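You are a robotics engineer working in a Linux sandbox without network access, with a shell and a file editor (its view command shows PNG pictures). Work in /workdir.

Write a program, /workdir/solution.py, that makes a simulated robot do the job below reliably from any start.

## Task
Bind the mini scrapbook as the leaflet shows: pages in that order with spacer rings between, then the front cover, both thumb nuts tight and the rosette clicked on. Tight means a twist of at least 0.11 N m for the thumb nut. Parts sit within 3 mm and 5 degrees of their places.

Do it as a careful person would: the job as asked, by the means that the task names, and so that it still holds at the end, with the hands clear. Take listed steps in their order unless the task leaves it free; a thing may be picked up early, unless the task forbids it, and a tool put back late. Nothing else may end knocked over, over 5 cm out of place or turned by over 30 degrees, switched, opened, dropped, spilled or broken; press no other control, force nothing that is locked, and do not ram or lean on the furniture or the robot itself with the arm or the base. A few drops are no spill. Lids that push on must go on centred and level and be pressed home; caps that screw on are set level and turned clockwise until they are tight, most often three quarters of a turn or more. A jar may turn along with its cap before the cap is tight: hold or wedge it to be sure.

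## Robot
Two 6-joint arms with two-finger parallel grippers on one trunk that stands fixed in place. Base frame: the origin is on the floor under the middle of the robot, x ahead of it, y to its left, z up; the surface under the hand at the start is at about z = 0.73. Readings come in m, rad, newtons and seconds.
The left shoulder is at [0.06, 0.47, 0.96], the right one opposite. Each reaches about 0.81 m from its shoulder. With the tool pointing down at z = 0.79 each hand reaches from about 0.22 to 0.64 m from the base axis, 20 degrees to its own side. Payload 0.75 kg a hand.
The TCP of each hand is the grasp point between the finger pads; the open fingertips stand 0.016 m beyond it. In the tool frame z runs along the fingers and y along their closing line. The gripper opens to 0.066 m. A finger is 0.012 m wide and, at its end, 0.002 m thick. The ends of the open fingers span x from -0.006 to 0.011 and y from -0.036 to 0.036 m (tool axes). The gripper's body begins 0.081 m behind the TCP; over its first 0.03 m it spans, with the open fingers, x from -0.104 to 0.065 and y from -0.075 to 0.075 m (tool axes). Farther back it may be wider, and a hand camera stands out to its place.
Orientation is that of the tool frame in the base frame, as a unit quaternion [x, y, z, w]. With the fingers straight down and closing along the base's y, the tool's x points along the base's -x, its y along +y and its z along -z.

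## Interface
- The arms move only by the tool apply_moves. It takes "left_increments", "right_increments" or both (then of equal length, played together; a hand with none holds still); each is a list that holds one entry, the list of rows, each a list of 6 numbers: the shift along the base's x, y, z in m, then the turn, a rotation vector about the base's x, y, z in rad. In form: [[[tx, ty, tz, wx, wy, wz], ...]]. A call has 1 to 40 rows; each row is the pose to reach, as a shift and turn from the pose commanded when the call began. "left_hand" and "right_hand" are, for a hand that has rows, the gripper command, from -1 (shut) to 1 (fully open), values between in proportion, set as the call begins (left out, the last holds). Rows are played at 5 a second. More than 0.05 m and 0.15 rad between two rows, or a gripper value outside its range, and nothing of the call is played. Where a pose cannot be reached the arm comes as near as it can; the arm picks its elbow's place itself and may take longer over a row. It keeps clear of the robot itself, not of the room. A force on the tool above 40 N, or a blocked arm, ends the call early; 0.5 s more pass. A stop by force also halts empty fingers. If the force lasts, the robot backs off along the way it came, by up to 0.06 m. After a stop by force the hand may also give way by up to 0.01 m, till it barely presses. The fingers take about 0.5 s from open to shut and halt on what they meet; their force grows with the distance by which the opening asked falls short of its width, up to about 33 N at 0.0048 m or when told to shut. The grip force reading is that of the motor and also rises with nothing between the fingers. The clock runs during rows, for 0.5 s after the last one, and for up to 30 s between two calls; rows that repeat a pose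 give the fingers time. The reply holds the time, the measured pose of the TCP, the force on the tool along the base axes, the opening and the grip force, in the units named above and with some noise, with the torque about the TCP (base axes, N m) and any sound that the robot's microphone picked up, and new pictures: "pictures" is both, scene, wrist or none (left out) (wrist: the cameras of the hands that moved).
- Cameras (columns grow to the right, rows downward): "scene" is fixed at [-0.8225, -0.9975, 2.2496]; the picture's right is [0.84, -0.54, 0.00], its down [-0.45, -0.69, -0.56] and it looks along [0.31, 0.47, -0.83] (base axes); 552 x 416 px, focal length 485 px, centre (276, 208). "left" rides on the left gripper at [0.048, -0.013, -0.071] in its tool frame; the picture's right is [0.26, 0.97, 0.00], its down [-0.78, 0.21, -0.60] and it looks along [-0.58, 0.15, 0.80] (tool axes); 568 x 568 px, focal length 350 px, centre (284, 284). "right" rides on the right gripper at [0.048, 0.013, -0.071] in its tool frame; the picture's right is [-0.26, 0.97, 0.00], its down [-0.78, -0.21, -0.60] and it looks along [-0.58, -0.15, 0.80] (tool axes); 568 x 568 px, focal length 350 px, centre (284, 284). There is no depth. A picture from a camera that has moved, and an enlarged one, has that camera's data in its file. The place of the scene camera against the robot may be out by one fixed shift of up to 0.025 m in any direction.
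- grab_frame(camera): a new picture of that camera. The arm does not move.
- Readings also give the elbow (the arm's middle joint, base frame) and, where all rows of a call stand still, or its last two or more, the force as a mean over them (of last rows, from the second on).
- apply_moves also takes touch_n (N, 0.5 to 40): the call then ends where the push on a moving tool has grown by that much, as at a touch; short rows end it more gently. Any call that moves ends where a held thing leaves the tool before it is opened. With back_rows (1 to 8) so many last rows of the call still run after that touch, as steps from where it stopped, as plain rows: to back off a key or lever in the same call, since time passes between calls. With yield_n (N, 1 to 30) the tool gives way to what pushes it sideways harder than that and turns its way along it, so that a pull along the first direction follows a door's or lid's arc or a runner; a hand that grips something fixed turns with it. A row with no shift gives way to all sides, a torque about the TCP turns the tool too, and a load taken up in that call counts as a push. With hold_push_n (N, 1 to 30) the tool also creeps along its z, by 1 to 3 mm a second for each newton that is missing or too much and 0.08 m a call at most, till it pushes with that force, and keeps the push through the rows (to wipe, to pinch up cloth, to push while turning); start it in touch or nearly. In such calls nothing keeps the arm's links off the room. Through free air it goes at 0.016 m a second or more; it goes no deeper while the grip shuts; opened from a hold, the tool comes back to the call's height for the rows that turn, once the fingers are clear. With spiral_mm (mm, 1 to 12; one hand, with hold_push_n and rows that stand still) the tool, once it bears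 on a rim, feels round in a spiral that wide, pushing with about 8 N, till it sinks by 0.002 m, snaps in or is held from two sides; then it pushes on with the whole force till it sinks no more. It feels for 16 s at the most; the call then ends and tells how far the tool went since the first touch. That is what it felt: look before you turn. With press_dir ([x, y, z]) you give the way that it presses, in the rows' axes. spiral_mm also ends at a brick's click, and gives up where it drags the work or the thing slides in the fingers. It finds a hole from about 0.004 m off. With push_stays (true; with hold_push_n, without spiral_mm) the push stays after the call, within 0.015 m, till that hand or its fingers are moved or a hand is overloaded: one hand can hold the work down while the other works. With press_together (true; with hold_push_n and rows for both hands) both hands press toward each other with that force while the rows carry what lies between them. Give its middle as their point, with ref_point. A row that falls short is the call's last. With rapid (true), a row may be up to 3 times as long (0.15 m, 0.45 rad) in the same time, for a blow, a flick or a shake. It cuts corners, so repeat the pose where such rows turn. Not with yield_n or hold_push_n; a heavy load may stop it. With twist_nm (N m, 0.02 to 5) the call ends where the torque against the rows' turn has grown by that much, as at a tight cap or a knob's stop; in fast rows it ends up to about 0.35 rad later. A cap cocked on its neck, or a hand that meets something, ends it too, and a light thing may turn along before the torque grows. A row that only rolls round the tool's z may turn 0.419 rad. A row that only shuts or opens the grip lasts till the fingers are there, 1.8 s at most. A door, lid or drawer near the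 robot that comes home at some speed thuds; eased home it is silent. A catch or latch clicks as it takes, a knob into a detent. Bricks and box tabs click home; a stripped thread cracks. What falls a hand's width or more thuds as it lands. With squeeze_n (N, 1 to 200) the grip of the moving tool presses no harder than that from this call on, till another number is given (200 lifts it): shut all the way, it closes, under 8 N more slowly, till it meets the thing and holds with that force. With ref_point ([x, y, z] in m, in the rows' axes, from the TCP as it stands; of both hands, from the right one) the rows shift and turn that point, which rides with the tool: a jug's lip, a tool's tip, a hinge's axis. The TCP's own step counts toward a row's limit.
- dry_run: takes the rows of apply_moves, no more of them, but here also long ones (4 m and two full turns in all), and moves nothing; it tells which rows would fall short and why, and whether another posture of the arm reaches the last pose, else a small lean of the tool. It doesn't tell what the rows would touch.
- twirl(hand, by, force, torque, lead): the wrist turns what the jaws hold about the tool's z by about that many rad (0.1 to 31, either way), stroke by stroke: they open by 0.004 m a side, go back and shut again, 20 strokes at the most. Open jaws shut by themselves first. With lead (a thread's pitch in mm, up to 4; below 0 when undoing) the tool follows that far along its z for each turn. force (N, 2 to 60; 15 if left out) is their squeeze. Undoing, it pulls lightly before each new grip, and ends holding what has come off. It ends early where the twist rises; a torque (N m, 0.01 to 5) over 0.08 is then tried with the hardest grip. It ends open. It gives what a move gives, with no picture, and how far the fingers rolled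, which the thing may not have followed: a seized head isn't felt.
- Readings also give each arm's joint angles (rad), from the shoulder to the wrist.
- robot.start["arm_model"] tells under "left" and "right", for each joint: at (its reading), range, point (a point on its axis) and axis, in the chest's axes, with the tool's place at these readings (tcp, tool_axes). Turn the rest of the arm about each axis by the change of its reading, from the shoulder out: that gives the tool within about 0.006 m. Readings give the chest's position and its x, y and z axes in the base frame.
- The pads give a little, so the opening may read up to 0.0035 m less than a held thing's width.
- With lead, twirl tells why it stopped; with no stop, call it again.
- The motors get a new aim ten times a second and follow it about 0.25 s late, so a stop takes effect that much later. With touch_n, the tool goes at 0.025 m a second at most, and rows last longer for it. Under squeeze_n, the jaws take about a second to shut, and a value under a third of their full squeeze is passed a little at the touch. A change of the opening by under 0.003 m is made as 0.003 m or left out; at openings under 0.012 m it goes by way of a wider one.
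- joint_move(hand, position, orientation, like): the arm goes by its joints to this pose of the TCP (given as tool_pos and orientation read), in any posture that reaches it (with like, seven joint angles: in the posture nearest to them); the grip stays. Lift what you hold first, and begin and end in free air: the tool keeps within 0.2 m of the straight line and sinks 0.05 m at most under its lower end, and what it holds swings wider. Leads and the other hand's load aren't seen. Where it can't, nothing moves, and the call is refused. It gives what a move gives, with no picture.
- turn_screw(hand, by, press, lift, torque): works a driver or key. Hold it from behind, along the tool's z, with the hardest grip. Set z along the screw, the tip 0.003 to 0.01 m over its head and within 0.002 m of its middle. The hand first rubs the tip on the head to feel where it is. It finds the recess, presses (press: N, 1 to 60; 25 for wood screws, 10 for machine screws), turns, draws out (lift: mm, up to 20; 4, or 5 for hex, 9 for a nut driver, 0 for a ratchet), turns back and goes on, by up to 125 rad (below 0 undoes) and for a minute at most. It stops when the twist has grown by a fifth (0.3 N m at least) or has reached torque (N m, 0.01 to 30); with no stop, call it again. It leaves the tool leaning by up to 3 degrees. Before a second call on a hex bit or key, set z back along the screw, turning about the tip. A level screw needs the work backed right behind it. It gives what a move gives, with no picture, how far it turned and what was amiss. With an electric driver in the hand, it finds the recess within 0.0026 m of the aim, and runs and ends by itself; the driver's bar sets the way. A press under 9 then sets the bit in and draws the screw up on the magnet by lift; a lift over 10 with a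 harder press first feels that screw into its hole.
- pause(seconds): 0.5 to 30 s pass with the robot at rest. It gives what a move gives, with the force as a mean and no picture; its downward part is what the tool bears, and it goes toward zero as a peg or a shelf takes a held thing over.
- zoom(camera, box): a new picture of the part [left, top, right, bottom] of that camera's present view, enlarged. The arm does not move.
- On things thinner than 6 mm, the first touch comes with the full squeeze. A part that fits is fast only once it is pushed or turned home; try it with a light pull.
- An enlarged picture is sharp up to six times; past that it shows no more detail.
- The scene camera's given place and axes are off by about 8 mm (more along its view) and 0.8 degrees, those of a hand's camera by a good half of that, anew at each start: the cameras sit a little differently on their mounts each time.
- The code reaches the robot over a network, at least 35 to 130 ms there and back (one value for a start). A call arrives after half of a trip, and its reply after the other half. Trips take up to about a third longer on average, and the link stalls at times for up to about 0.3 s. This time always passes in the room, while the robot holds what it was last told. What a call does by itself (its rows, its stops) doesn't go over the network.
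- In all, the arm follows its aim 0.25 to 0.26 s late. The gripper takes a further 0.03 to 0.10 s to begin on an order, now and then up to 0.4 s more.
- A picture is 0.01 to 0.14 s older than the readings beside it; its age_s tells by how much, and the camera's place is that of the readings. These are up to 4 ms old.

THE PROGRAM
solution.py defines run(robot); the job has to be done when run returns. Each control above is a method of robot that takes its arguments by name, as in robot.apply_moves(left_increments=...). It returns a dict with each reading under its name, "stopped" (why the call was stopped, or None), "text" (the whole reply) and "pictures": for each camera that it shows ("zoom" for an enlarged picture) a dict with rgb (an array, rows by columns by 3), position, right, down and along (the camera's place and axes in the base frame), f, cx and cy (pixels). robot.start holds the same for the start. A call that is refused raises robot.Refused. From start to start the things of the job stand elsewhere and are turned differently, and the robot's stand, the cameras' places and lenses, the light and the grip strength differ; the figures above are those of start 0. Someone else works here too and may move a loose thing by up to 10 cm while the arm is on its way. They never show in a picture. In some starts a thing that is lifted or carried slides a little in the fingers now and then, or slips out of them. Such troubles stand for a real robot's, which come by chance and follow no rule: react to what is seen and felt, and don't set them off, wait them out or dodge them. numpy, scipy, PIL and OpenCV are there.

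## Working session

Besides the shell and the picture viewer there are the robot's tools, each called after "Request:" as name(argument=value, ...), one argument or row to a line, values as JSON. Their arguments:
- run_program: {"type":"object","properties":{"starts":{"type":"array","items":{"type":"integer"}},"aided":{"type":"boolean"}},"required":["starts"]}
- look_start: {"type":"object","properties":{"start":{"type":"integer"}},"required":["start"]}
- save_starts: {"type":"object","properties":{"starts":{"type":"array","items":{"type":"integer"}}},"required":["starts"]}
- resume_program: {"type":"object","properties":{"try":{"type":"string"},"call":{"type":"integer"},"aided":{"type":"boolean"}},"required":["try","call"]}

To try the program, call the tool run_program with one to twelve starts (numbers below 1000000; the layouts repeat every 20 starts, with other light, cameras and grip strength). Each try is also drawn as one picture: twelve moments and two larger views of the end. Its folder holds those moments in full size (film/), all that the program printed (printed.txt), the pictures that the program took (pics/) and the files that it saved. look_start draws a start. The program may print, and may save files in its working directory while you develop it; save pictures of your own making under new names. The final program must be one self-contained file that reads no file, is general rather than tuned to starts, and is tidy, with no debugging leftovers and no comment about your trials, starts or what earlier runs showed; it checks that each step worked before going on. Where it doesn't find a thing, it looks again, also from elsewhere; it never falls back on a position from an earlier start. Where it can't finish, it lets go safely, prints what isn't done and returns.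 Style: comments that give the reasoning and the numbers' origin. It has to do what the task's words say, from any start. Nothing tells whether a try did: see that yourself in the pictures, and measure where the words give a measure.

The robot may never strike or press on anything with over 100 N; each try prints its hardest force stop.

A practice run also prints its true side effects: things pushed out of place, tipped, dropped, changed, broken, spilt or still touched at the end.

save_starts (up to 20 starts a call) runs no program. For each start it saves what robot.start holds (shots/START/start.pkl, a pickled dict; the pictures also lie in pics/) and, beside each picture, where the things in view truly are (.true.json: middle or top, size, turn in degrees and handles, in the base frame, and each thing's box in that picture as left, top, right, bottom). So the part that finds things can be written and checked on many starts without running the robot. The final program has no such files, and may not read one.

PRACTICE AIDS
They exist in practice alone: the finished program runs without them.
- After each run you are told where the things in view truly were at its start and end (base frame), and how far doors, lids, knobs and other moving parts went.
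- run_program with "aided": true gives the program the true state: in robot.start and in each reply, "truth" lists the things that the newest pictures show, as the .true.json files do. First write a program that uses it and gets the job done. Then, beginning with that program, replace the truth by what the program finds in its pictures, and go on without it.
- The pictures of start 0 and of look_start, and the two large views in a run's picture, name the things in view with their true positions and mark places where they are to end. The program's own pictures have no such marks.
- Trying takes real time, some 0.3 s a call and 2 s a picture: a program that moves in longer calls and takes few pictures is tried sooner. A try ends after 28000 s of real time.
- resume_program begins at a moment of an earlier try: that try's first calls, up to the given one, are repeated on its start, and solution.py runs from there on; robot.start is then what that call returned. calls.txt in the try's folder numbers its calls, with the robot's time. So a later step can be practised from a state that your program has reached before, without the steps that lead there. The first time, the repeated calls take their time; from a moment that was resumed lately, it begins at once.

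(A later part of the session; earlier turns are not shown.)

```bash
cd /workdir && cat src/e_job.py src/f_work.py src/z_run.py
```

```text
# ---------------------------------------------------------------------------
# The job
# ---------------------------------------------------------------------------
APPROACH = 0.03     # moves end this far above a goal, since they may be 10 mm off
SEEN = 0.6          # share of a thing's edges that a fit must find; absent things get 0.25

# The robot's own platform in its base frame, as it shows in the pictures.
PLATFORM = Thing("platform", "wood")
PLATFORM.boxes = [np.array([(-1, -1, 0), (0.19, 1, 0.835)])]

# Where to aim, in mm outward and sideways, at one try after another. A hand that meets
# something is pushed outward, so it begins a little inward.
TRIES = MM * np.array([(-0.3, 0, 0), (-0.3, 0, 0), (-1.1, 0, 0), (0.6, 0, 0),
                       (-0.3, 0.8, 0), (-0.3, -0.8, 0), (-1.8, 0, 0), (1.3, 0, 0)])


class Unfinished(Exception):
    """A step could not be done."""


class Bench:
    """The two arms, what they know of the kit, and their ways of looking and moving."""

    def __init__(self, robot):
        self.robot = robot
        self.left, self.right = Arm(robot, "left"), Arm(robot, "right")
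        self.arms = self.right, self.left
        self.mat, self.back = Mat(), BackCover()
        self.sheets = [Sheet(colour) for colour in SHEET_COLOURS]
        self.rings = [Ring(flat_pose(x, y, RING_STAND_HEIGHT)) for x, y in RING_STANDS]
        self.nuts, self.rosette = [Nut(), Nut()], Rosette()

    def things(self, but=None):
        things = (self.mat, self.back, *self.sheets, *self.rings, *self.nuts, self.rosette)
        return [thing for thing in things if thing.place is not None and thing is not but]

    def other(self, arm):
        return self.left if arm is self.right else self.right

    def nearest(self, point):
        return min(self.arms, key=lambda arm: norm(point - arm.shoulder))

    def room(self, arm, tool, width, but):
        """The least distance from the hand to the platform or any thing but one."""
        points = apply(tool, hand_points(width))
        PLATFORM.place = arm.calibration.base
        return min(thing.distance(points).min() for thing in (PLATFORM, *self.things(but)))

    def over(self, arm, point, azimuth, lean=0.0, slack=0.0):
        """The tool at a point, leaning at least as asked and as far as the reach needs."""
        while lean < MAX_LEAN and not arm.reaches(pose(point, leaning(azimuth, lean)), slack):
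            lean += 0.02
        return pose(point, leaning(azimuth, lean))

    def travel(self, arm, goal, height=TRAVEL, **options):
        """Up, across and down, once the other arm is out of the way."""
        if not self.other(arm).parked:
            self.park(self.other(arm))
        return arm.move(*self.arch(arm.aim, goal, height), **options)

    @staticmethod
    def arch(start, goal, height):
        if norm((start - goal)[:3, 3] * (1, 1, 0)) < 0.015:
            height = min(height, max(start[2, 3], goal[2, 3] + 0.015))
        return [raised(end, height - end[2, 3]) for end in (start, goal) if end[2, 3] < height] + [goal]

    def park(self, arm):
        """Over the arm's own end of the table, well clear of the other's work."""
        goal = arm.calibration.base @ pose((0.33, 0.36 * arm.sign, MAT_HEIGHT + 0.17),
                                           leaning(-0.4 * arm.sign, 0.0))
        for _ in range(3):
            if arm.move(*self.arch(arm.aim, goal, TRAVEL), step=0.045, rest=0):
                break
        arm.parked = True

    def find_kit(self, arm):
        """Looks for the mat from above until the sheets on this side are seen with it."""
        for x, y in ((0.30, 0.2), (0.36, 0.2), (0.26, 0.28), (0.30, 0.12), (0.40, 0.28), (0.24, 0.15)):
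            self.travel(arm, pose((x, y * arm.sign, 0.23), leaning(0.0, 0.0)), step=0.045, rest=2)
            arm.grey = None
            view = arm.picture()
            if not arm.calibration.looks:
                fingers = arm.fit_fingers([arm.lens, view])
                if fingers.support < 0.8:
                    continue
                arm.calibration.learn(None, fingers)
            mat = find_mat(view, raised(arm.camera, MAT_HEIGHT))
            places = sheets_on_stands(view, inv(mat) @ raised(arm.camera, MAT_HEIGHT))
            sheets = [sheet for sheet in self.sheets
                      if sheet.colour in places and places[sheet.colour][1, 3] * arm.sign > 0]
            if len(sheets) >= 2:
                for sheet in sheets:
                    sheet.place = places[sheet.colour]
                arm.calibration.nominal_base = inv(mat)
                fit = arm.fit_mat(view, self.things())
                if fit.support > 0.5:
                    arm.calibration.learn(arm.angles, fit)
                    return
                arm.calibration.nominal_base = pose(-MAT_HEIGHT * EZ)
        raise Unfinished("the kit was not found")

    def survey(self, arm):
        """Learns the arm's errors from the kit, seen from postures like those of the work."""
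        for x, y, z, turn, lean in ((-0.04, 0.12, 0.17, 0, 0), (-0.10, 0.22, 0.09, 40, 0),
                                    (-0.10, 0.30, 0.07, 0, 15), (0.05, 0.29, 0.08, -40, 25),
                                    (0.04, 0.20, 0.09, 0, 10), (-0.07, 0.03, 0.10, 0, 0),
                                    (0.01, 0.03, 0.11, -35, 25), (0.01, 0.03, 0.11, 25, 25)):
            point = np.array([x, y * arm.sign, z])
            azimuth = arm.bearing(point) + np.radians(turn) * arm.sign
            self.travel(arm, self.over(arm, point, azimuth, np.radians(lean)), z, step=0.045, rest=2)
            fit = arm.fit_mat(arm.picture(), self.things())
            if fit.support > 0.5 and fit.count > 60:
                arm.calibration.learn(arm.angles, fit)
        if len(arm.calibration.looks) < 6:
            raise Unfinished(f"the {arm.side} hand's camera does not make out the mat")

    def see(self, arm, view, thing, guess, doubt):
        """Takes up the thing's place if the view shows it near the guess."""
        known, thing.place = thing.place, guess
        place, support = locate(view, arm.camera, thing, self.things(but=thing), doubt)
        trace('see %s %.2f' % (thing.name, support), to_twist(inv(guess) @ place)[:3], tilt_of(place), arm)
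        thing.place = place if support > SEEN else known
        return support > SEEN

    def see_posts(self, arm, view):
        """The back cover shifts in the jig's play as things go on."""
        return self.see(arm, view, self.back, pose(JIG), doubts((1.2, 1.2, 0.2), (0.1, 0.1, 0.8)))

    def resting(self, thing, place, eye):
        """Slides a place along the line of sight on to the highest top that would bear it."""
        tops = [(other.place[2, 3] + high[2], other) for other in self.things(but=thing)
                if isinstance(other, Sheet) for _, high in other.boxes]
        for height, other in sorted(tops, key=lambda top: -top[0]):
            point = place[:3, 3] + (eye - place[:3, 3]) * height / eye[2]
            if other.distance(point) < MM:
                return pose(point, place[:3, :3])
        return place

    def search(self, thing):
        """Looks over the whole mat for a part, beginning where it was last known to be."""
        last = np.array([-0.075, 0, 0]) if thing.place is None else thing.place[:3, 3]
        thing.place = None
        spots = [np.array([x, y, 0.0]) for x in (-0.06, 0.08) for y in (-0.3, -0.15, 0.0, 0.15, 0.3)]
        spots.sort(key=lambda spot: norm(spot - last))
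        for turn, spot in product((0, 0.9), [last * (1, 1, 0)] + spots):
            arm = self.nearest(spot) if not turn or abs(spot[1]) > 0.1 else self.other(self.nearest(spot))
            azimuth = arm.bearing(spot) - turn * arm.sign * (abs(spot[1]) > 0.1)
            point = spot + rot(azimuth * EZ) @ (-0.02, 0, 0.16)
            self.travel(arm, self.over(arm, point, azimuth), step=0.045, rest=2, width=OPENING)
            if self.recognise(arm, thing):
                return
        raise Unfinished(f"the {thing.name} is nowhere to be seen")

    def recognise(self, arm, thing):
        """Tries the patches of the thing's colour in view for its shape, enlarged."""
        twins = [other for other in self.things() if other.name == thing.name]
        guesses = [self.resting(thing, place, arm.camera[:3, 3])
                   for place in likely_places(arm.picture(), arm.camera, thing)]
        guesses = [guess for guess in guesses if not any(
            other.distance(apply(guess, 3 * MM * EZ)) < 5 * MM for other in twins)]
        guesses.sort(key=lambda guess: self.mat.distance(guess[:3, 3]) < 5 * MM)
        for guess in guesses[:5]:
            view = arm.picture(thing.corners(guess))
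            for lift in (0, 6 * MM):    # on the mat, or on a stand
                eye = arm.camera[:3, 3]
                lifted = pose((eye - guess[:3, 3]) * lift / eye[2]) @ guess
                if self.see(arm, view, thing, lifted, doubts((2.5, 2.5, 2), (3, 3, 3))):
                    if all(other.distance(apply(thing.place, 3 * MM * EZ)) > 3 * MM for other in twins):
                        return True
                    thing.place = None
        return False


class Job(Bench):
    def plan(self, part):
        """The arm, and its grip in the part's frame, that lean least and have room."""
        options = []
        for arm in self.arms:
            if isinstance(part, Sheet):
                pairs = [(0, part.place, part.seat)]
            else:
                # A round part is taken and brought from whichever side suits.
                seat = flat_pose(*part.seat[:3, 3], arm.bearing(part.seat[:3, 3]) - 0.1 * arm.sign)
                pairs = [(turn, flat_pose(*part.place[:3, 3], arm.bearing(part.place[:3, 3]) + turn), seat)
                         for turn in np.arange(-1.5, 1.6, 0.25)]
            for turn, place, seat in pairs:
                for lean in np.arange(0.1, MAX_LEAN, 0.02):
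                    grip = part.grip(arm.sign, lean)
                    if arm.can_take(seat @ grip) and arm.can_take(place @ grip):
                        opening = part.width + 0.6 * (part.opening - part.width)
                        cramped = max(1 - self.room(arm, place @ grip, opening, part) / 0.008, 0)
                        cost = lean + 0.05 * abs(turn) + cramped + 0.02 * self.other(arm).parked
                        options.append((cost, arm, grip, place, seat))
                        break
        if not options:
            raise Unfinished(f"the {part.name} lies out of reach")
        _, arm, grip, part.place, seat = min(options, key=lambda option: option[0])
        part.slot = inv(part.carrier.place) @ seat
        return arm, grip

    def pick(self, part):
        """Finds the part, takes it and lifts it; gives the arm that has it."""
        for attempt in range(8):
            if part.place is None:
                self.search(part)
            arm, grip = self.plan(part)
            planned = part.place
            self.travel(arm, raised(planned @ grip, APPROACH), step=0.04, width=part.opening)
            view = arm.picture(part.corners(planned))
            tilts = 3 if attempt else 1
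            if not self.see(arm, view, part, planned, doubts((2.5, 2.5, 0.5 * tilts), (tilts, tilts, 3))):
                self.search(part)
                continue
            if not isinstance(part, Sheet):
                part.place = flat_pose(*part.place[:3, 3], yaw_of(planned))
            # The wrist alone steers only a few millimetres.
            if norm((part.place @ grip - planned @ grip)[:3, 3]) > 4 * MM:
                continue
            point, _ = part.hold(arm.sign)
            if not arm.descend(part.place @ grip, apply(inv(grip), point), 0.5 * MM, 1.2 * MM):
                continue
            arm.set_width(0, squeeze_n=part.squeeze)
            # The jaws centre what they close on.
            held = inv(arm.tool) @ part.place
            arm.load, arm.held = part, pose(-apply(held, point)[1] * EY) @ held
            if arm.holding:
                self.measure(arm, arm.picture(part.corners(part.place)), resting=True)
                arm.move(raised(arm.tool, APPROACH), step=0.01, rest=0)
            if arm.holding:
                self.origin, part.place = part.place, None
                return arm
            self.release(arm)
            arm.move(raised(arm.tool, max(TRAVEL / 2 - arm.tool[2, 3], 0.01)), step=0.015)
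        raise Unfinished(f"the {part.name} could not be picked up")

    def release(self, arm):
        arm.set_width(min(arm.load.width + 0.012, OPENING))
        arm.load = None

    def measure(self, arm, view, resting=False):
        """Finds the load between the pads, where it may have slid or pivoted.

        A small part's distance from the camera does not show well. So it is taken to have
        slid level while it still rests on its stand, and straight up or down after that.
        """
        part, tool = arm.load, arm.tool
        pads = pose(apply(tool, PAD), rot(yaw_of(tool @ pose(turn=rot(np.pi / 2 * EZ))) * EZ))
        slip = doubts((0.3, 2, 2), (4, 0.5, 0.5))[:, [1, 3, 2, 0, 4, 5] if resting else [2, 3, 1, 0, 4, 5]]
        slip[:, 2] *= 0.5 * isinstance(part, Sheet)
        known, guess = part.place, tool @ arm.held
        seen = self.see(arm, view, part, guess, adjoint(inv(guess) @ pads) @ slip)
        if seen:
            arm.held = inv(tool) @ part.place
        part.place = known
        return seen

    def see_load(self, arm):
        """Measures the part in the hand and the pin that it goes on."""
        part = arm.load
        tips = [apply(part.seat, part.key + part.lead_in * EZ)] if part is self.rosette else \
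            apply(self.back.place, HOLES + POST_TOP * EZ)
        view = arm.picture(np.vstack([part.corners(arm.tool @ arm.held), tips]))
        seen = self.measure(arm, view)
        part.place = arm.tool @ arm.held
        if part.carrier is self.back:
            self.see_posts(arm, view)
        else:
            self.see(arm, view, part.carrier, part.carrier.place, doubts((1, 1, 0.5), (0.3, 0.3, 1)))
        part.place = None
        return seen

    def seating(self, arm, height):
        """The tool's pose that has its load that high over the seat, as level as reach allows."""
        part = arm.load
        tool = raised(part.seat, height) @ inv(arm.held)
        pivot = pose(apply(tool @ arm.held, part.key))
        for _ in range(30):
            lean = np.pi - tilt_of(tool)
            if lean < MAX_LEAN + 0.03 and arm.reaches(raised(tool, APPROACH), slack=0.015):
                break
            way = -1 if lean < MAX_LEAN else 1
            tool = pivot @ pose(turn=rot(0.02 * way * tool[:3, 1])) @ inv(pivot) @ tool
        return tool

    def thread(self, arm):
        """Brings the part in the hand on to its pin; False if it is lost or will not go."""
        part, unseen = arm.load, 0
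        for offset in TRIES:
            top = self.seating(arm, part.lead_in)
            self.travel(arm, raised(top, 0.022), max(top[2, 3] + 0.035, TRAVEL), step=0.04)
            if not arm.holding:
                return False
            unseen += not self.see_load(arm)
            hover, top = top, self.seating(arm, part.lead_in)
            # A ring binds on the post from about 10 degrees on.
            if unseen > 2 or tilt_of(top @ arm.held) > np.radians(9):
                return False
            if norm((top - hover)[:2, 3]) > 4 * MM or norm(rotvec(top[:3, :3] @ hover[:3, :3].T)) > 0.06:
                continue
            top = pose(rot(arm.bearing(top[:3, 3]) * EZ) @ offset) @ top
            key = apply(arm.held, part.key)
            play = 0.02 if isinstance(part, Sheet) else 1
            if not arm.descend(top, key, 2.5 * MM, 0.6 * MM, play, 6 * MM):
                continue
            arm.sink(raised(top, -part.entry), key, 4.5 * MM, 4 * MM)
            # The hand also sinks if the part gives way in it, so the part itself is measured.
            if arm.holding:
                self.see_load(arm)
                miss = apply(arm.tool @ arm.held, part.key) - apply(part.seat, part.key)
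                trace('in', miss - part.lead_in * EZ, 0, arm)
                if miss[2] < part.lead_in - part.entry / 2 and norm(miss[:2]) < 3 * MM:
                    return True
        return False

    def put_down(self, arm):
        """Lays the load on the mat, or a sheet back where it came from."""
        part, place = arm.load, self.origin
        if not isinstance(part, Sheet):
            spots = plan_points((-0.1, -0.28), (0.11, 0.29), 0.0, 0.02).reshape(-1, 3)
            room = np.min([thing.distance(spots) for thing in self.things()], axis=0)
            spot = min(spots[room > min(0.03, 0.9 * room.max())], key=lambda spot: norm(spot - place[:3, 3]))
            place = flat_pose(*spot, yaw_of(place))
        tool = place @ part.grip(arm.sign, np.pi - tilt_of(arm.tool))
        lowest = min(part.corners(tool @ arm.held)[:, 2].min() - place[2, 3],
                     apply(tool, hand_points(part.width))[:, 2].min())
        tool = raised(tool, 2 * MM - lowest)
        self.travel(arm, raised(tool, APPROACH))
        arm.sink(tool, np.zeros(3), 5 * MM, 10 * MM)
        self.release(arm)
        arm.move(raised(arm.tool, APPROACH), step=0.012)
        part.place = place

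    def lower(self, arm):
        """Takes a threaded sheet or ring down the posts and lets it go; gives the tool's pose."""
        part, key = arm.load, apply(arm.held, arm.load.key)
        if isinstance(part, Sheet):
            # The first page has only 1 mm of play between the jig's blocks, 6 mm above its seat.
            tool = self.seating(arm, 2.5 * MM)
            if part.lead_in > 0.02:
                arm.sink(raised(tool, 12 * MM), key, 8 * MM, 12 * MM)
            arm.descend(tool, arm.held[:3, 3], 0, 0.6 * MM, 0.03, 5 * MM)
        else:
            # A ring slides down the last 25 mm by itself.
            tool = self.seating(arm, min(0.025, part.lead_in - 7 * MM))
            arm.sink(tool, key, 8 * MM, 12 * MM)
        self.release(arm)
        return tool

    def seated(self, arm, part, tilt=np.radians(2.5)):
        """Lifts the hand off the book and looks; None if the part is not there at all."""
        tool, seat = arm.tool, part.seat
        above = raised(tool, TRAVEL - tool[2, 3])
        # The camera looks ahead, so the hand backs off to see a sheet that lies under it.
        back = 0.06 if isinstance(part, Sheet) and arm is self.right else 0.0
        if tool[2, 3] < TRAVEL - APPROACH:
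            arm.move(raised(tool, APPROACH), step=0.012, rest=0)
        arm.move(above, pose(-back * EY) @ above, step=0.03, rest=2)
        view = arm.picture(np.vstack([part.corners(seat), apply(self.back.place, HOLES + POST_TOP * EZ)]))
        seen = self.see(arm, view, part, seat, doubts((1.5, 1.5, 2), (2, 2, 1.5))[:, [2, 0, 1, 3, 4, 5]])
        self.see_posts(arm, view)
        if not seen:
            return None
        miss = part.place[:3, 3] - seat[:3, 3]
        return norm(miss[:2]) < 3.5 * MM and miss[2] < 2 * MM and tilt_of(part.place) < tilt

    def stack(self, part):
        """Puts a sheet or a ring on the posts."""
        for _ in range(5):
            arm = self.pick(part)
            if self.thread(arm):
                tool = self.lower(arm)
            elif arm.holding:
                self.put_down(arm)
                continue
            else:
                self.release(arm)
                tool, part.place = None, self.origin
                if norm((arm.tool - part.seat)[:2, 3]) > 0.06:
                    continue
            for _ in range(3):
                seated = self.seated(arm, part, np.radians(2.5 if isinstance(part, Sheet) else 8))
                if seated:
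                    return
                if seated is None or tool is None:
                    break
                self.square(arm, part, tool)
        raise Unfinished(f"the {part.name} would not go on the posts")

    def square(self, arm, part, tool):
        """Closes the jaws once more on a part that hangs, which centres it over its seat."""
        self.travel(arm, raised(tool, APPROACH), width=min(part.width + 0.012, OPENING))
        arm.descend(tool, apply(inv(tool), part.seat[:3, 3]), 0, 0.5 * MM, 0.02, 8 * MM)
        arm.set_width(0, squeeze_n=part.squeeze)
        arm.load = part
        self.release(arm)

    def mount(self, part):
        """Gets a nut or the rosette started on its pin; gives the arm, which still holds it."""
        for _ in range(5):
            arm = self.pick(part)
            if self.thread(arm):
                return arm
            if arm.holding:
                self.put_down(arm)
            else:
                self.release(arm)
                part.place = self.origin
        raise Unfinished(f"the {part.name} would not go on")

    def stance(self, arm, centre):
        """Brings the open jaws down round a nut, as upright as the arm can be.
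        Gives the command that leaves the shoulder amid its play there."""
        for _ in range(3):
            tool = self.over(arm, centre, arm.bearing(centre), 0.05, slack=0.012) @ pose(-PAD)
            self.travel(arm, raised(tool, APPROACH), step=0.015, width=0.034)
            if arm.descend(tool, PAD, 0, 1.5 * MM):
                break
        return arm.angles[SHOULDER] - NEUTRAL * arm.kinematics.loads(arm.angles)[0]

    def strokes(self, arm, nut, steps, squeeze, **options):
        """Turns a nut stroke by stroke; yields each one's angle and why it was stopped."""
        centre, shoulder, stood = apply(nut.seat, 9.5 * MM * EZ), None, np.inf
        for _ in range(80):
            stroke = arm.swing(centre, steps)
            if len(stroke) < 3 or abs(arm.angles[SHOULDER] - stood) > 0.02:
                shoulder, stood = self.stance(arm, centre), arm.angles[SHOULDER]
                stroke = arm.swing(centre, steps)
            if len(stroke) < 3:
                continue
            rapid = len(stroke) > 5
            rows = stroke[::2] if rapid and len(stroke) % 2 else stroke
            first = np.abs(rows - arm.angles).sum(1).argmin()
            if arm.sweep(rows[:max(first, 1)][::-1], shoulder, nut.width + 0.01, rapid=rapid):
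                trace2(' back', arm, centre)
                arm.heard = ""
                done = arm.sweep(rows[1:], shoulder, 0, squeeze_n=squeeze, rapid=rapid, **options)
                trace2('turn', arm, centre)
                yield (len(stroke) - 1) * SWING_STEP, "" if done else arm.heard

    def prepare(self):
        for arm in self.arms:
            arm.take_over()
        for arm in self.arms:
            self.find_kit(arm)
            self.survey(arm)

    def steps(self):
        """The parts in the leaflet's order, each with its seat."""
        # Of the two ways to share the posts, the one whose longer reach is shorter.
        holes = min((HOLES, HOLES[::-1]), key=lambda holes: max(
            norm(JIG + hole - arm.shoulder) for arm, hole in zip(self.arms, holes)))
        height, rings = SHEET, sorted(self.rings, key=lambda ring: ring.place[0, 3])
        for sheet in self.sheets:
            first = self.nearest(sheet.place[:3, 3]) if sheet.place is not None else self.right
            yield sheet.assign(self.back, height * EZ, POST_TOP)
            height += SHEET
            if not sheet.is_cover:
                for arm in (first, self.other(first)):
                    ring = next(ring for ring in rings if ring.carrier is None
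                                and self.nearest(ring.place[:3, 3]) is arm)
                    yield ring.assign(self.back, holes[self.arms.index(arm)] + height * EZ, POST_TOP)
                height += RING
        for nut, hole in zip(self.nuts, HOLES[::-1]):
            yield nut.assign(self.back, hole + height * EZ, POST_TOP)
        yield self.rosette.assign(self.sheets[-1], STUD, SHEET + STUD_HEIGHT)
```

```bash
cd /workdir && cat dev/hook.py dev/x6.py dev/x7.py dev/brief.sh dev/off.py; ls runs
```

```text
import pickle, time, sys, types, traceback
np.set_printoptions(precision=1, suppress=True, linewidth=200)
LOG=open('log.txt','w',buffering=1); NOW=[0.0]; SEENT={}; NP=[0]
def log(*a): print('%6.1f'%NOW[0],*a,file=LOG)
def trace(tag, shift, turn, arm): log('  ',arm.side[0], tag, shift*1000, '%.1f'%np.degrees(turn), arm.force if tag[:3]!='see' else '')
def err(arm, goal=None):
    g = arm.aim if goal is None else goal; t = arm.tool
    return np.r_[(t[:3,3]-g[:3,3])*1000, np.degrees(rotvec(t[:3,:3]@g[:3,:3].T))]
def save(job, name):
    r = job.robot; job.robot = job.left.robot = job.right.robot = None
    pickle.dump(job, open(name, 'wb')); job.robot = job.left.robot = job.right.robot = r
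def truth(rep):
    T = rep.get('truth') or []; T = T if isinstance(T, list) else T['things']
    return [(t['name'].split()[-1], t['centre'], t.get('yaw'), t.get('tilt')) for t in T if 'centre' in t]
_m = sys.modules['sol'] = types.ModuleType('sol')
for _k, _v in list(globals().items()):
    if isinstance(_v, type) and _v.__module__ == __name__: _v.__module__ = 'sol'; setattr(_m, _k, _v)
def load_job(robot, name):
    job = pickle.load(open(name, 'rb')); job.robot = job.left.robot = job.right.robot = robot; return job
_learn = Calibration.learn
def learn(self, angles, fit):
    before = None if angles is None else self.tool(angles)
    _learn(self, angles, fit)
    if angles is not None: log('look sup %.2f n %d shift' % (fit.support, fit.count), (self.tool(angles)[:3,3]-before[:3,3])*1000)
Calibration.learn = learn
_read = Arm.read
def read(self, reply):
    _read(self, reply); NOW[0]=reply['time_s']
    for l in reply.get('text','').split('\n'):
        if not l.startswith(('time_s','left_','right_','chest')) and 'joints allow' not in l and l.strip() and reply is not self.robot.start: log('TEXT', l[:260])
Arm.read = read
_view = Arm.view
def view(self, picture):
    v=_view(self,picture); NP[0]+=1
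    ok,jpg=cv2.imencode('.jpg',v.rgb[...,::-1],[cv2.IMWRITE_JPEG_QUALITY,97])
    pickle.dump(dict(side=self.side,jpg=jpg,f=v.focal,c=v.centre,angles=self.angles,tool=self.tool,cam=self.camera,width=self.width,grey=self.grey,held=getattr(self,'held',None),t=NOW[0]),open('views.pkl','ab'))
    log('PIC',NP[0]-1); return v
Arm.view=view
class Spy:
    def __init__(s,r,limit=2400): s.n=0; s.t0=time.time(); s.limit=limit; s.r=r; s.start=r.start; s.Refused=r.Refused; s.last=[]
    def __getattr__(s,k):
        f=getattr(s.r,k)
        def g(**kw):
            s.n+=1
            if time.time()-s.t0>s.limit or s.n>4000: log('WATCHDOG'); raise KeyboardInterrupt
            rep=f(**kw)
            if k in('grab_frame','zoom'):
                s.last=T=truth(rep)
                new=[t for t in T if t[0] in('page','ring','cover','nut','rosette','board','leaflet') and (t[0],tuple(t[1]),t[2],t[3]) not in SEENT]
                for t in new: SEENT[t[0],tuple(t[1]),t[2],t[3]]=1
                if new: log('TRUTH',' '.join('%s(%d,%d,%d|%d|%d)'%(t[0],*np.round(np.array(t[1])*1e3),t[2] or 0,t[3] or 0) for t in new))
            return rep
        return g
def wrap(cls,name):
    f=getattr(cls,name)
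    def g(self,*a,**k):
        log('>',name,*[getattr(x,'name',getattr(x,'side','')) for x in a]); r=f(self,*a,**k)
        if name=='plan': log('  plan',r[0].side,'lean %.0f'%(180-np.degrees(tilt_of(r[1]))),'at',a[0].place[:3,3]*1e3,'yaw %.0f'%np.degrees(yaw_of(a[0].place)))
        elif name in('thread','seated','tighten','click'): log('<',name,r)
        return r
    setattr(cls,name,g)
for _n in ('plan','pick','thread','put_down','lower','seated','square','search','stack','mount','release','screw','tighten','click'):
    if hasattr(Job,_n): wrap(Job,_n)
_sw=Arm.set_width
def sw(self,w,**k): _sw(self,w,**k); log('  width %.1f -> %.1f force %.1f'%(w*1e3,self.width*1e3,self.reply[self.side+'_grasp_force']))
Arm.set_width=sw

def nuts(rep): return [(*np.round(np.array(t[1])*1e3).astype(int).tolist(),int(t[2]),t[3]) for t in truth(rep) if t[0]=='nut' and t[1][2]>.77]
def trace2(tag,A,centre):
    T=A.tool; m=apply(T,PAD)-centre; c=np.cross(T[:3,1],EZ)
    log(tag,'%.1f %.1f z%.1f'%(m@c*1e3,m@T[:3,1]*1e3,m[2]*1e3),'az %.0f lean %.0f'%(np.degrees(np.arctan2(c[1],c[0])),180-np.degrees(tilt_of(T))),'w %.1f g %.0f'%(A.width*1e3,A.reply[A.side+'_grasp_force']),'tw %.2f'%A.twist,'e',np.round((A.command-A.angles)*1e3).astype(int),nuts(A.reply))
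for _n in ('stance',): wrap(Job,_n)
def run(robot):
    robot=Spy(robot); job=Job(robot)
    try:
        job.prepare(); save(job,'job0.pkl')
        for k,part in enumerate(job.steps()):
            if isinstance(part,Nut): break
            job.stack(part)
    except Exception: log(traceback.format_exc()); print(traceback.format_exc()[-600:])
    for a in job.arms: job.park(a)
    save(job,'job.pkl'); print('parts',k)
def screw(job,robot,nut):
    A=job.mount(nut); job.release(A); nut.place=nut.seat; robot.grab_frame(camera=A.side); turned=0
    for angle,why in job.strokes(A,nut,10,10):
        turned+=angle*(not why)
        if turned>6*2*np.pi: break
    log('FIRM')
    for T in (.05,.08,.11,.14,.18,.25):
        stops=0; last=None; still=0
        for k,(angle,why) in enumerate(job.strokes(A,nut,2,60,twist_nm=T)):
            stops+=bool(why); N=[n[3] for n in nuts(A.reply)]; still+= last is not None and len(N)==len(last) and max(abs(np.subtract(N,last)),default=0)<4; last=N
            if stops>=2 or still>=2 or k>24: break
        log('T',T,'stops',stops,'still',still,'k',k)
        A.set_width(.03)
        if not stops: break
    A.move(raised(A.tool,.04),step=.012); robot.grab_frame(camera=A.side)
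def run(robot):
    robot=Spy(robot); job=Job(robot)
    try:
        job.prepare(); save(job,'job0.pkl')
        cover=job.sheets[-1]; job.stack(cover.assign(job.back,SHEET*EZ,POST_TOP)); save(job,'job1.pkl')
        A=job.mount(job.rosette.assign(cover,STUD,SHEET+STUD_HEIGHT)); R=job.rosette; key=apply(A.held,R.key)
        for k in range(12):
            A.steer(key,3*MM); log('press',(apply(A.tool,key)-R.seat[:3,3])*1e3,A.force,[t for t in truth(A.reply) if t[0]=='rosette'])
            if 'click' in A.reply['text']: break
        job.see_load(A); job.release(A); job.seated(A,R)
    except Exception: log(traceback.format_exc()); print(traceback.format_exc()[-600:])
    try:
        for k,(nut,hole) in enumerate(zip(job.nuts[:1],HOLES[::-1])):
            screw(job,robot,nut.assign(job.back,hole+.0505*EZ,POST_TOP))
    except Exception: log(traceback.format_exc()); print(traceback.format_exc()[-600:])
    for a in job.arms: job.park(a)
#!/bin/sh
grep -v -e ' desc ' -e PIC -e 'joints allow' -e ' sink ' -e 'look sup' -e '> plan' -e '> pick' -e '> release' -e '> lower' -e '> seated' -e 'TRUTH' "$1" | cut -c1-150
import pickle,numpy as np,sys,time,types,glob
_g={}; exec(''.join(open(f).read() for f in sorted(glob.glob('/workdir/src/[a-d]_*.py'))),_g); globals().update({k:v for k,v in _g.items() if not k.startswith('__')})
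np.set_printoptions(precision=1, suppress=True, linewidth=220)
def V(p):
    v=View(dict(rgb=p['rgb'],f=p['f'],cx=p['c'][0]+.5,cy=p['c'][1]+.5),p['grey']); mount=inv(p['tool'])@p['cam']; margin=1.5*MM
    for side in (-1, 1):
        corners = np.array([(x + (margin if x > 0 else -margin), side * (p['width'] / 2 + y + (margin if y else -margin)), z + margin * (z > 0)) for x, y, z in FINGER])
        v.hide(apply(inv(mount), corners))
    return v
def draw(v,cam,thing,place,others=(),col=(0,255,0),im=None):
    im=v.rgb[...,::-1].copy() if im is None else im; old=thing.place; thing.place=place
    for q in v.project(apply(inv(cam),visible_edges([thing],cam[:3,3],others)['at'])):
        if abs(q).max()<9999: cv2.circle(im,tuple(np.round(q*16).astype(int)),16,col,-1,cv2.LINE_AA,4)
    thing.place=old; return im
def tw(a,b): return to_twist(inv(a)@b)*np.r_[[1e3]*3,[57.3]*3]
def views(path):
    out=[]; f=open(path,'rb')
    while True:
        try: p=pickle.load(f)
        except Exception: return out
        p['rgb']=cv2.imdecode(p['jpg'],1)[...,::-1].copy(); out.append(p)
def tile(ims,name,cols=3,size=400):
    ims=[cv2.resize(i,(size,size),interpolation=cv2.INTER_AREA) for i in ims]
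    while len(ims)%cols: ims.append(ims[0]*0)
    cv2.imwrite(name,np.vstack([np.hstack(ims[i:i+cols]) for i in range(0,len(ims),cols)]))
002_start1
003_start0
004_start0
005_start0
005_start10
005_start6
006_start0
007_start0
008_start0
009_start0
010_start0
011_start0
012_start0
013_start0
014_start0
015_start0
016_start0
017_start0
018_start0
019_start0
020_start0
021_start0
022_start0
023_start0
024_start0
024_start1
024_start6
025_start0
025_start2
025_start6
026_start0
026_start1
026_start15
026_start6
```

View /workdir/start0/pics/000_scene.png

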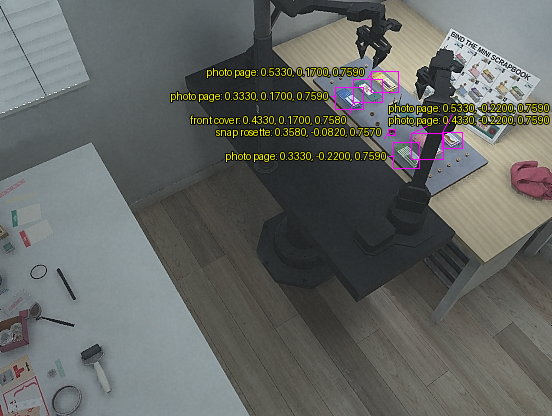

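```bash
cd /workdir && ls runs/026_start0 runs/026_start0/* | head -60; dev/brief.sh runs/026_start0/log.txt | sed -n '1,400p' | grep -n -e turn -e FIRM -e 'T 0' -e stance | head -120
```

```text
runs/026_start0/calls.txt
runs/026_start0/film.png
runs/026_start0/job0.pkl
runs/026_start0/job1.pkl
runs/026_start0/log.txt
runs/026_start0/printed.txt
runs/026_start0/solution.py
runs/026_start0/views.pkl

runs/026_start0:
calls.txt
film
film.png
job0.pkl
job1.pkl
log.txt
pics
printed.txt
solution.py
views.pkl

runs/026_start0/film:
00_0s.png
01_21s.png
02_50s.png
03_73s.png
04_97s.png
05_122s.png
06_159s.png
07_201s.png
08_253s.png
09_317s.png
10_416s.png
11_493s.png

runs/026_start0/pics:
000_left.json
000_left.png
000_right.json
000_right.png
000_scene.json
000_scene.png
006_right.json
006_right.png
008_right.json
008_right.png
011_right.json
011_right.png
013_right.json
013_right.png
016_right.json
016_right.png
018_right.json
018_right.png
020_right.json
020_right.png
023_right.json
023_right.png
026_right.json
026_right.png
82: 198.9 > stance left 
84: 212.4 turn -2.2 -0.4 z-3.5 az -95 lean 18 w 16.0 g 10 tw 0.01 e [ -1 -24 -10   5   4  -3] [(497, 30, 810, 19, 1)]
86: 218.9 turn -1.7 -0.0 z-4.8 az -95 lean 18 w 16.4 g 9 tw -0.03 e [ -2 -26  -7  10   6  -8] [(497, 31, 808, -71, 0)]
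88: 225.8 turn 0.3 0.5 z0.8 az -95 lean 18 w 16.4 g 9 tw -0.01 e [ -2 -23   2   3  -1  -3] [(497, 28, 814, -162, 3)]
90: 232.2 turn -2.5 -1.0 z-6.0 az -95 lean 18 w 16.0 g 8 tw 0.01 e [ -3 -23 -14  13   8 -14] [(496, 30, 810, 110, 1)]
92: 239.2 turn -1.4 -0.6 z-3.5 az -95 lean 18 w 16.4 g 9 tw -0.00 e [ -4 -25  -3  11   0 -12] [(497, 31, 809, 18, 1)]
94: 246.2 turn -1.6 -0.1 z-2.2 az -95 lean 18 w 16.4 g 9 tw 0.01 e [ -2 -24  -4   9   1  -6] [(497, 30, 810, -72, 1)]
96: 252.6 turn 0.2 0.5 z0.2 az -95 lean 18 w 16.4 g 10 tw -0.02 e [ -3 -21  -1   5   2  -5] [(498, 30, 810, -161, 1)]
98: 258.9 turn -1.1 -0.1 z-2.7 az -95 lean 18 w 16.4 g 9 tw 0.00 e [ -4 -23   0  15  -1 -15] [(497, 30, 810, 108, 1)]
100: 265.3 turn -0.8 -0.5 z-2.8 az -95 lean 18 w 16.4 g 9 tw -0.02 e [ -2 -22  -7   4   4  -2] [(496, 30, 810, 18, 2)]
102: 271.9 turn -2.1 -0.3 z-3.4 az -95 lean 18 w 16.4 g 9 tw -0.01 e [ -2 -19 -11  10   6 -11] [(497, 30, 808, -71, 1)]
104: 278.4 turn -0.0 0.3 z-0.4 az -95 lean 18 w 16.4 g 9 tw -0.02 e [ -5 -22  10  13  -7 -16] [(497, 28, 813, -161, 3)]
106: 284.7 turn -2.0 -0.1 z-5.2 az -94 lean 18 w 16.4 g 10 tw -0.03 e [ -1 -21 -16   7  14 -11] [(497, 31, 806, 109, 0)]
108: 290.9 turn -1.7 -0.1 z-3.4 az -95 lean 18 w 16.0 g 9 tw 0.03 e [ -2 -20  -7   9   5  -9] [(497, 29, 810, 19, 1)]
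110: 297.6 turn -1.5 0.0 z-3.7 az -95 lean 18 w 16.0 g 9 tw -0.02 e [ -3 -20  -7  12   6  -4] [(497, 29, 810, -71, 2)]
112: 304.1 turn -2.0 -0.5 z-4.8 az -95 lean 18 w 16.4 g 9 tw 0.03 e [ -2 -19 -12   7   8  -5] [(497, 30, 807, -162, 1)]
114: 311.1 turn -2.3 -0.7 z-5.5 az -95 lean 18 w 16.4 g 8 tw 0.01 e [ -1 -20 -11   7   6  -9] [(496, 30, 807, 109, 0)]
116: 317.4 turn -1.9 -0.7 z-4.8 az -95 lean 18 w 16.4 g 9 tw 0.00 e [ -3 -18 -16   9  11 -10] [(497, 31, 808, 19, 2)]
118: 323.8 turn -2.7 -1.3 z-6.9 az -95 lean 18 w 16.0 g 9 tw -0.02 e [ -3 -19 -14  12   7 -11] [(496, 30, 808, -70, 2)]
120: 330.4 turn -2.1 -0.1 z-5.1 az -95 lean 18 w 16.0 g 9 tw -0.00 e [ -3 -22  -6  14   4 -13] [(497, 30, 809, -161, 2)]
122: 336.4 turn -2.1 -0.8 z-4.1 az -95 lean 18 w 16.4 g 9 tw 0.00 e [ -2 -21 -11   8   5  -7] [(496, 30, 808, 108, 2)]
124: 342.3 turn -1.2 -0.1 z-2.1 az -95 lean 18 w 16.4 g 9 tw -0.01 e [ -3 -21  -2   9   0  -8] [(497, 29, 810, 18, 2)]
126: 348.8 turn -1.6 -0.6 z-4.3 az -95 lean 18 w 16.0 g 9 tw 0.04 e [ -3 -21  -9   9   5  -9] [(496, 29, 809, -71, 2)]
127: 348.8 FIRM
128: 348.8 > stance left 
130: 361.9 turn -3.7 0.1 z-5.3 az -59 lean 11 w 16.8 g 33 tw 0.02 e [ -2 -24 -14   8   8 -11] [(498, 31, 804, -98, 0)]
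132: 366.8 turn -5.4 -0.0 z-6.2 az -59 lean 11 w 15.6 g 33 tw -0.00 e [  0 -24 -15   1   2  -2] [(497, 31, 807, -126, 1)]
134: 371.7 turn -3.4 -0.5 z-4.1 az -59 lean 11 w 16.8 g 33 tw 0.00 e [ -3 -24  -9   9   2 -13] [(496, 32, 804, -155, 1)]
136: 376.5 turn -2.5 -0.5 z-4.7 az -59 lean 11 w 16.0 g 32 tw 0.00 e [ -3 -24 -10   5   9 -10] [(496, 32, 804, -174, 0)]
138: 381.3 turn -3.7 -0.2 z-6.5 az -59 lean 11 w 16.8 g 33 tw -0.03 e [ -4 -26 -12  11   8 -13] [(497, 31, 805, 158, 1)]
140: 386.4 turn -2.9 -0.5 z-3.9 az -59 lean 11 w 16.0 g 33 tw 0.07 e [ -2 -23 -13   4   9 -10] [(496, 32, 804, 142, 0)]
143: 391.2 turn -3.4 0.1 z-4.8 az -34 lean 11 w 16.4 g 32 tw 0.12 e [  1 -22   2  -4  -4  -4] [(497, 31, 804, 133, 0)]
146: 395.2 turn -2.6 0.3 z-0.2 az -31 lean 11 w 16.0 g 33 tw 0.12 e [  0 -19  -3   1   1  -7] [(497, 31, 804, 131, 1)]
147: 395.2 T 0.05 stops 2 still 1 k 7
149: 396.8 > stance left 
152: 409.0 turn -2.6 0.1 z-4.1 az -34 lean 11 w 15.6 g 33 tw -0.04 e [ -1 -20  -1   2  -1  -5] [(498, 31, 804, 124, 0)]
155: 413.0 turn -3.0 0.1 z-2.5 az -36 lean 11 w 15.6 g 33 tw 0.08 e [  0 -20  -5   0   4  -2] [(498, 30, 805, 123, 2)]
156: 413.0 T 0.08 stops 2 still 1 k 1
158: 414.2 > stance left 
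161: 427.0 turn -2.2 0.7 z-5.6 az -38 lean 11 w 15.6 g 33 tw 0.02 e [  0 -15 -13   0  12  -4] [(499, 31, 804, 122, 1)]
164: 431.4 turn -2.5 0.5 z-3.1 az -37 lean 11 w 16.0 g 33 tw -0.00 e [ -1 -13 -19   1  15  -5] [(498, 31, 804, 123, 0)]
165: 431.4 T 0.11 stops 2 still 1 k 1
167: 433.4 > stance left 
170: 444.6 turn -4.0 0.4 z-4.8 az -38 lean 10 w 15.6 g 33 tw 0.05 e [ -3 -19  -4   9   4 -12] [(498, 31, 804, 122, 0)]
173: 448.3 turn -0.9 0.3 z-4.6 az -37 lean 11 w 16.0 g 33 tw 0.10 e [ -2 -20  -1   6   0 -12] [(498, 31, 804, 122, 0)]
174: 448.3 T 0.14 stops 2 still 1 k 1
176: 450.4 > stance left 
179: 462.1 turn -4.4 0.2 z-4.9 az -40 lean 10 w 15.6 g 33 tw 0.02 e [  0 -19  -7   0   4  -3] [(498, 31, 804, 122, 0)]
182: 466.7 turn -2.5 0.2 z-3.3 az -38 lean 11 w 15.6 g 33 tw 0.07 e [ -1 -20  -3   4   3 -12] [(498, 31, 804, 122, 0)]
183: 466.7 T 0.18 stops 2 still 1 k 1
185: 468.1 > stance left 
188: 480.5 turn -9.1 9.0 z-5.0 az -58 lean 10 w 0.0 g 26 tw -0.01 e [  1 -18 -11   2  10   2] [(509, 30, 805, 122, 12)]
191: 486.7 turn -4.4 1.4 z-4.1 az -45 lean 10 w 16.0 g 33 tw 0.05 e [  0 -20  -3   0   2  -4] [(500, 31, 804, 122, 2)]
192: 486.7 T 0.25 stops 2 still 1 k 1
```

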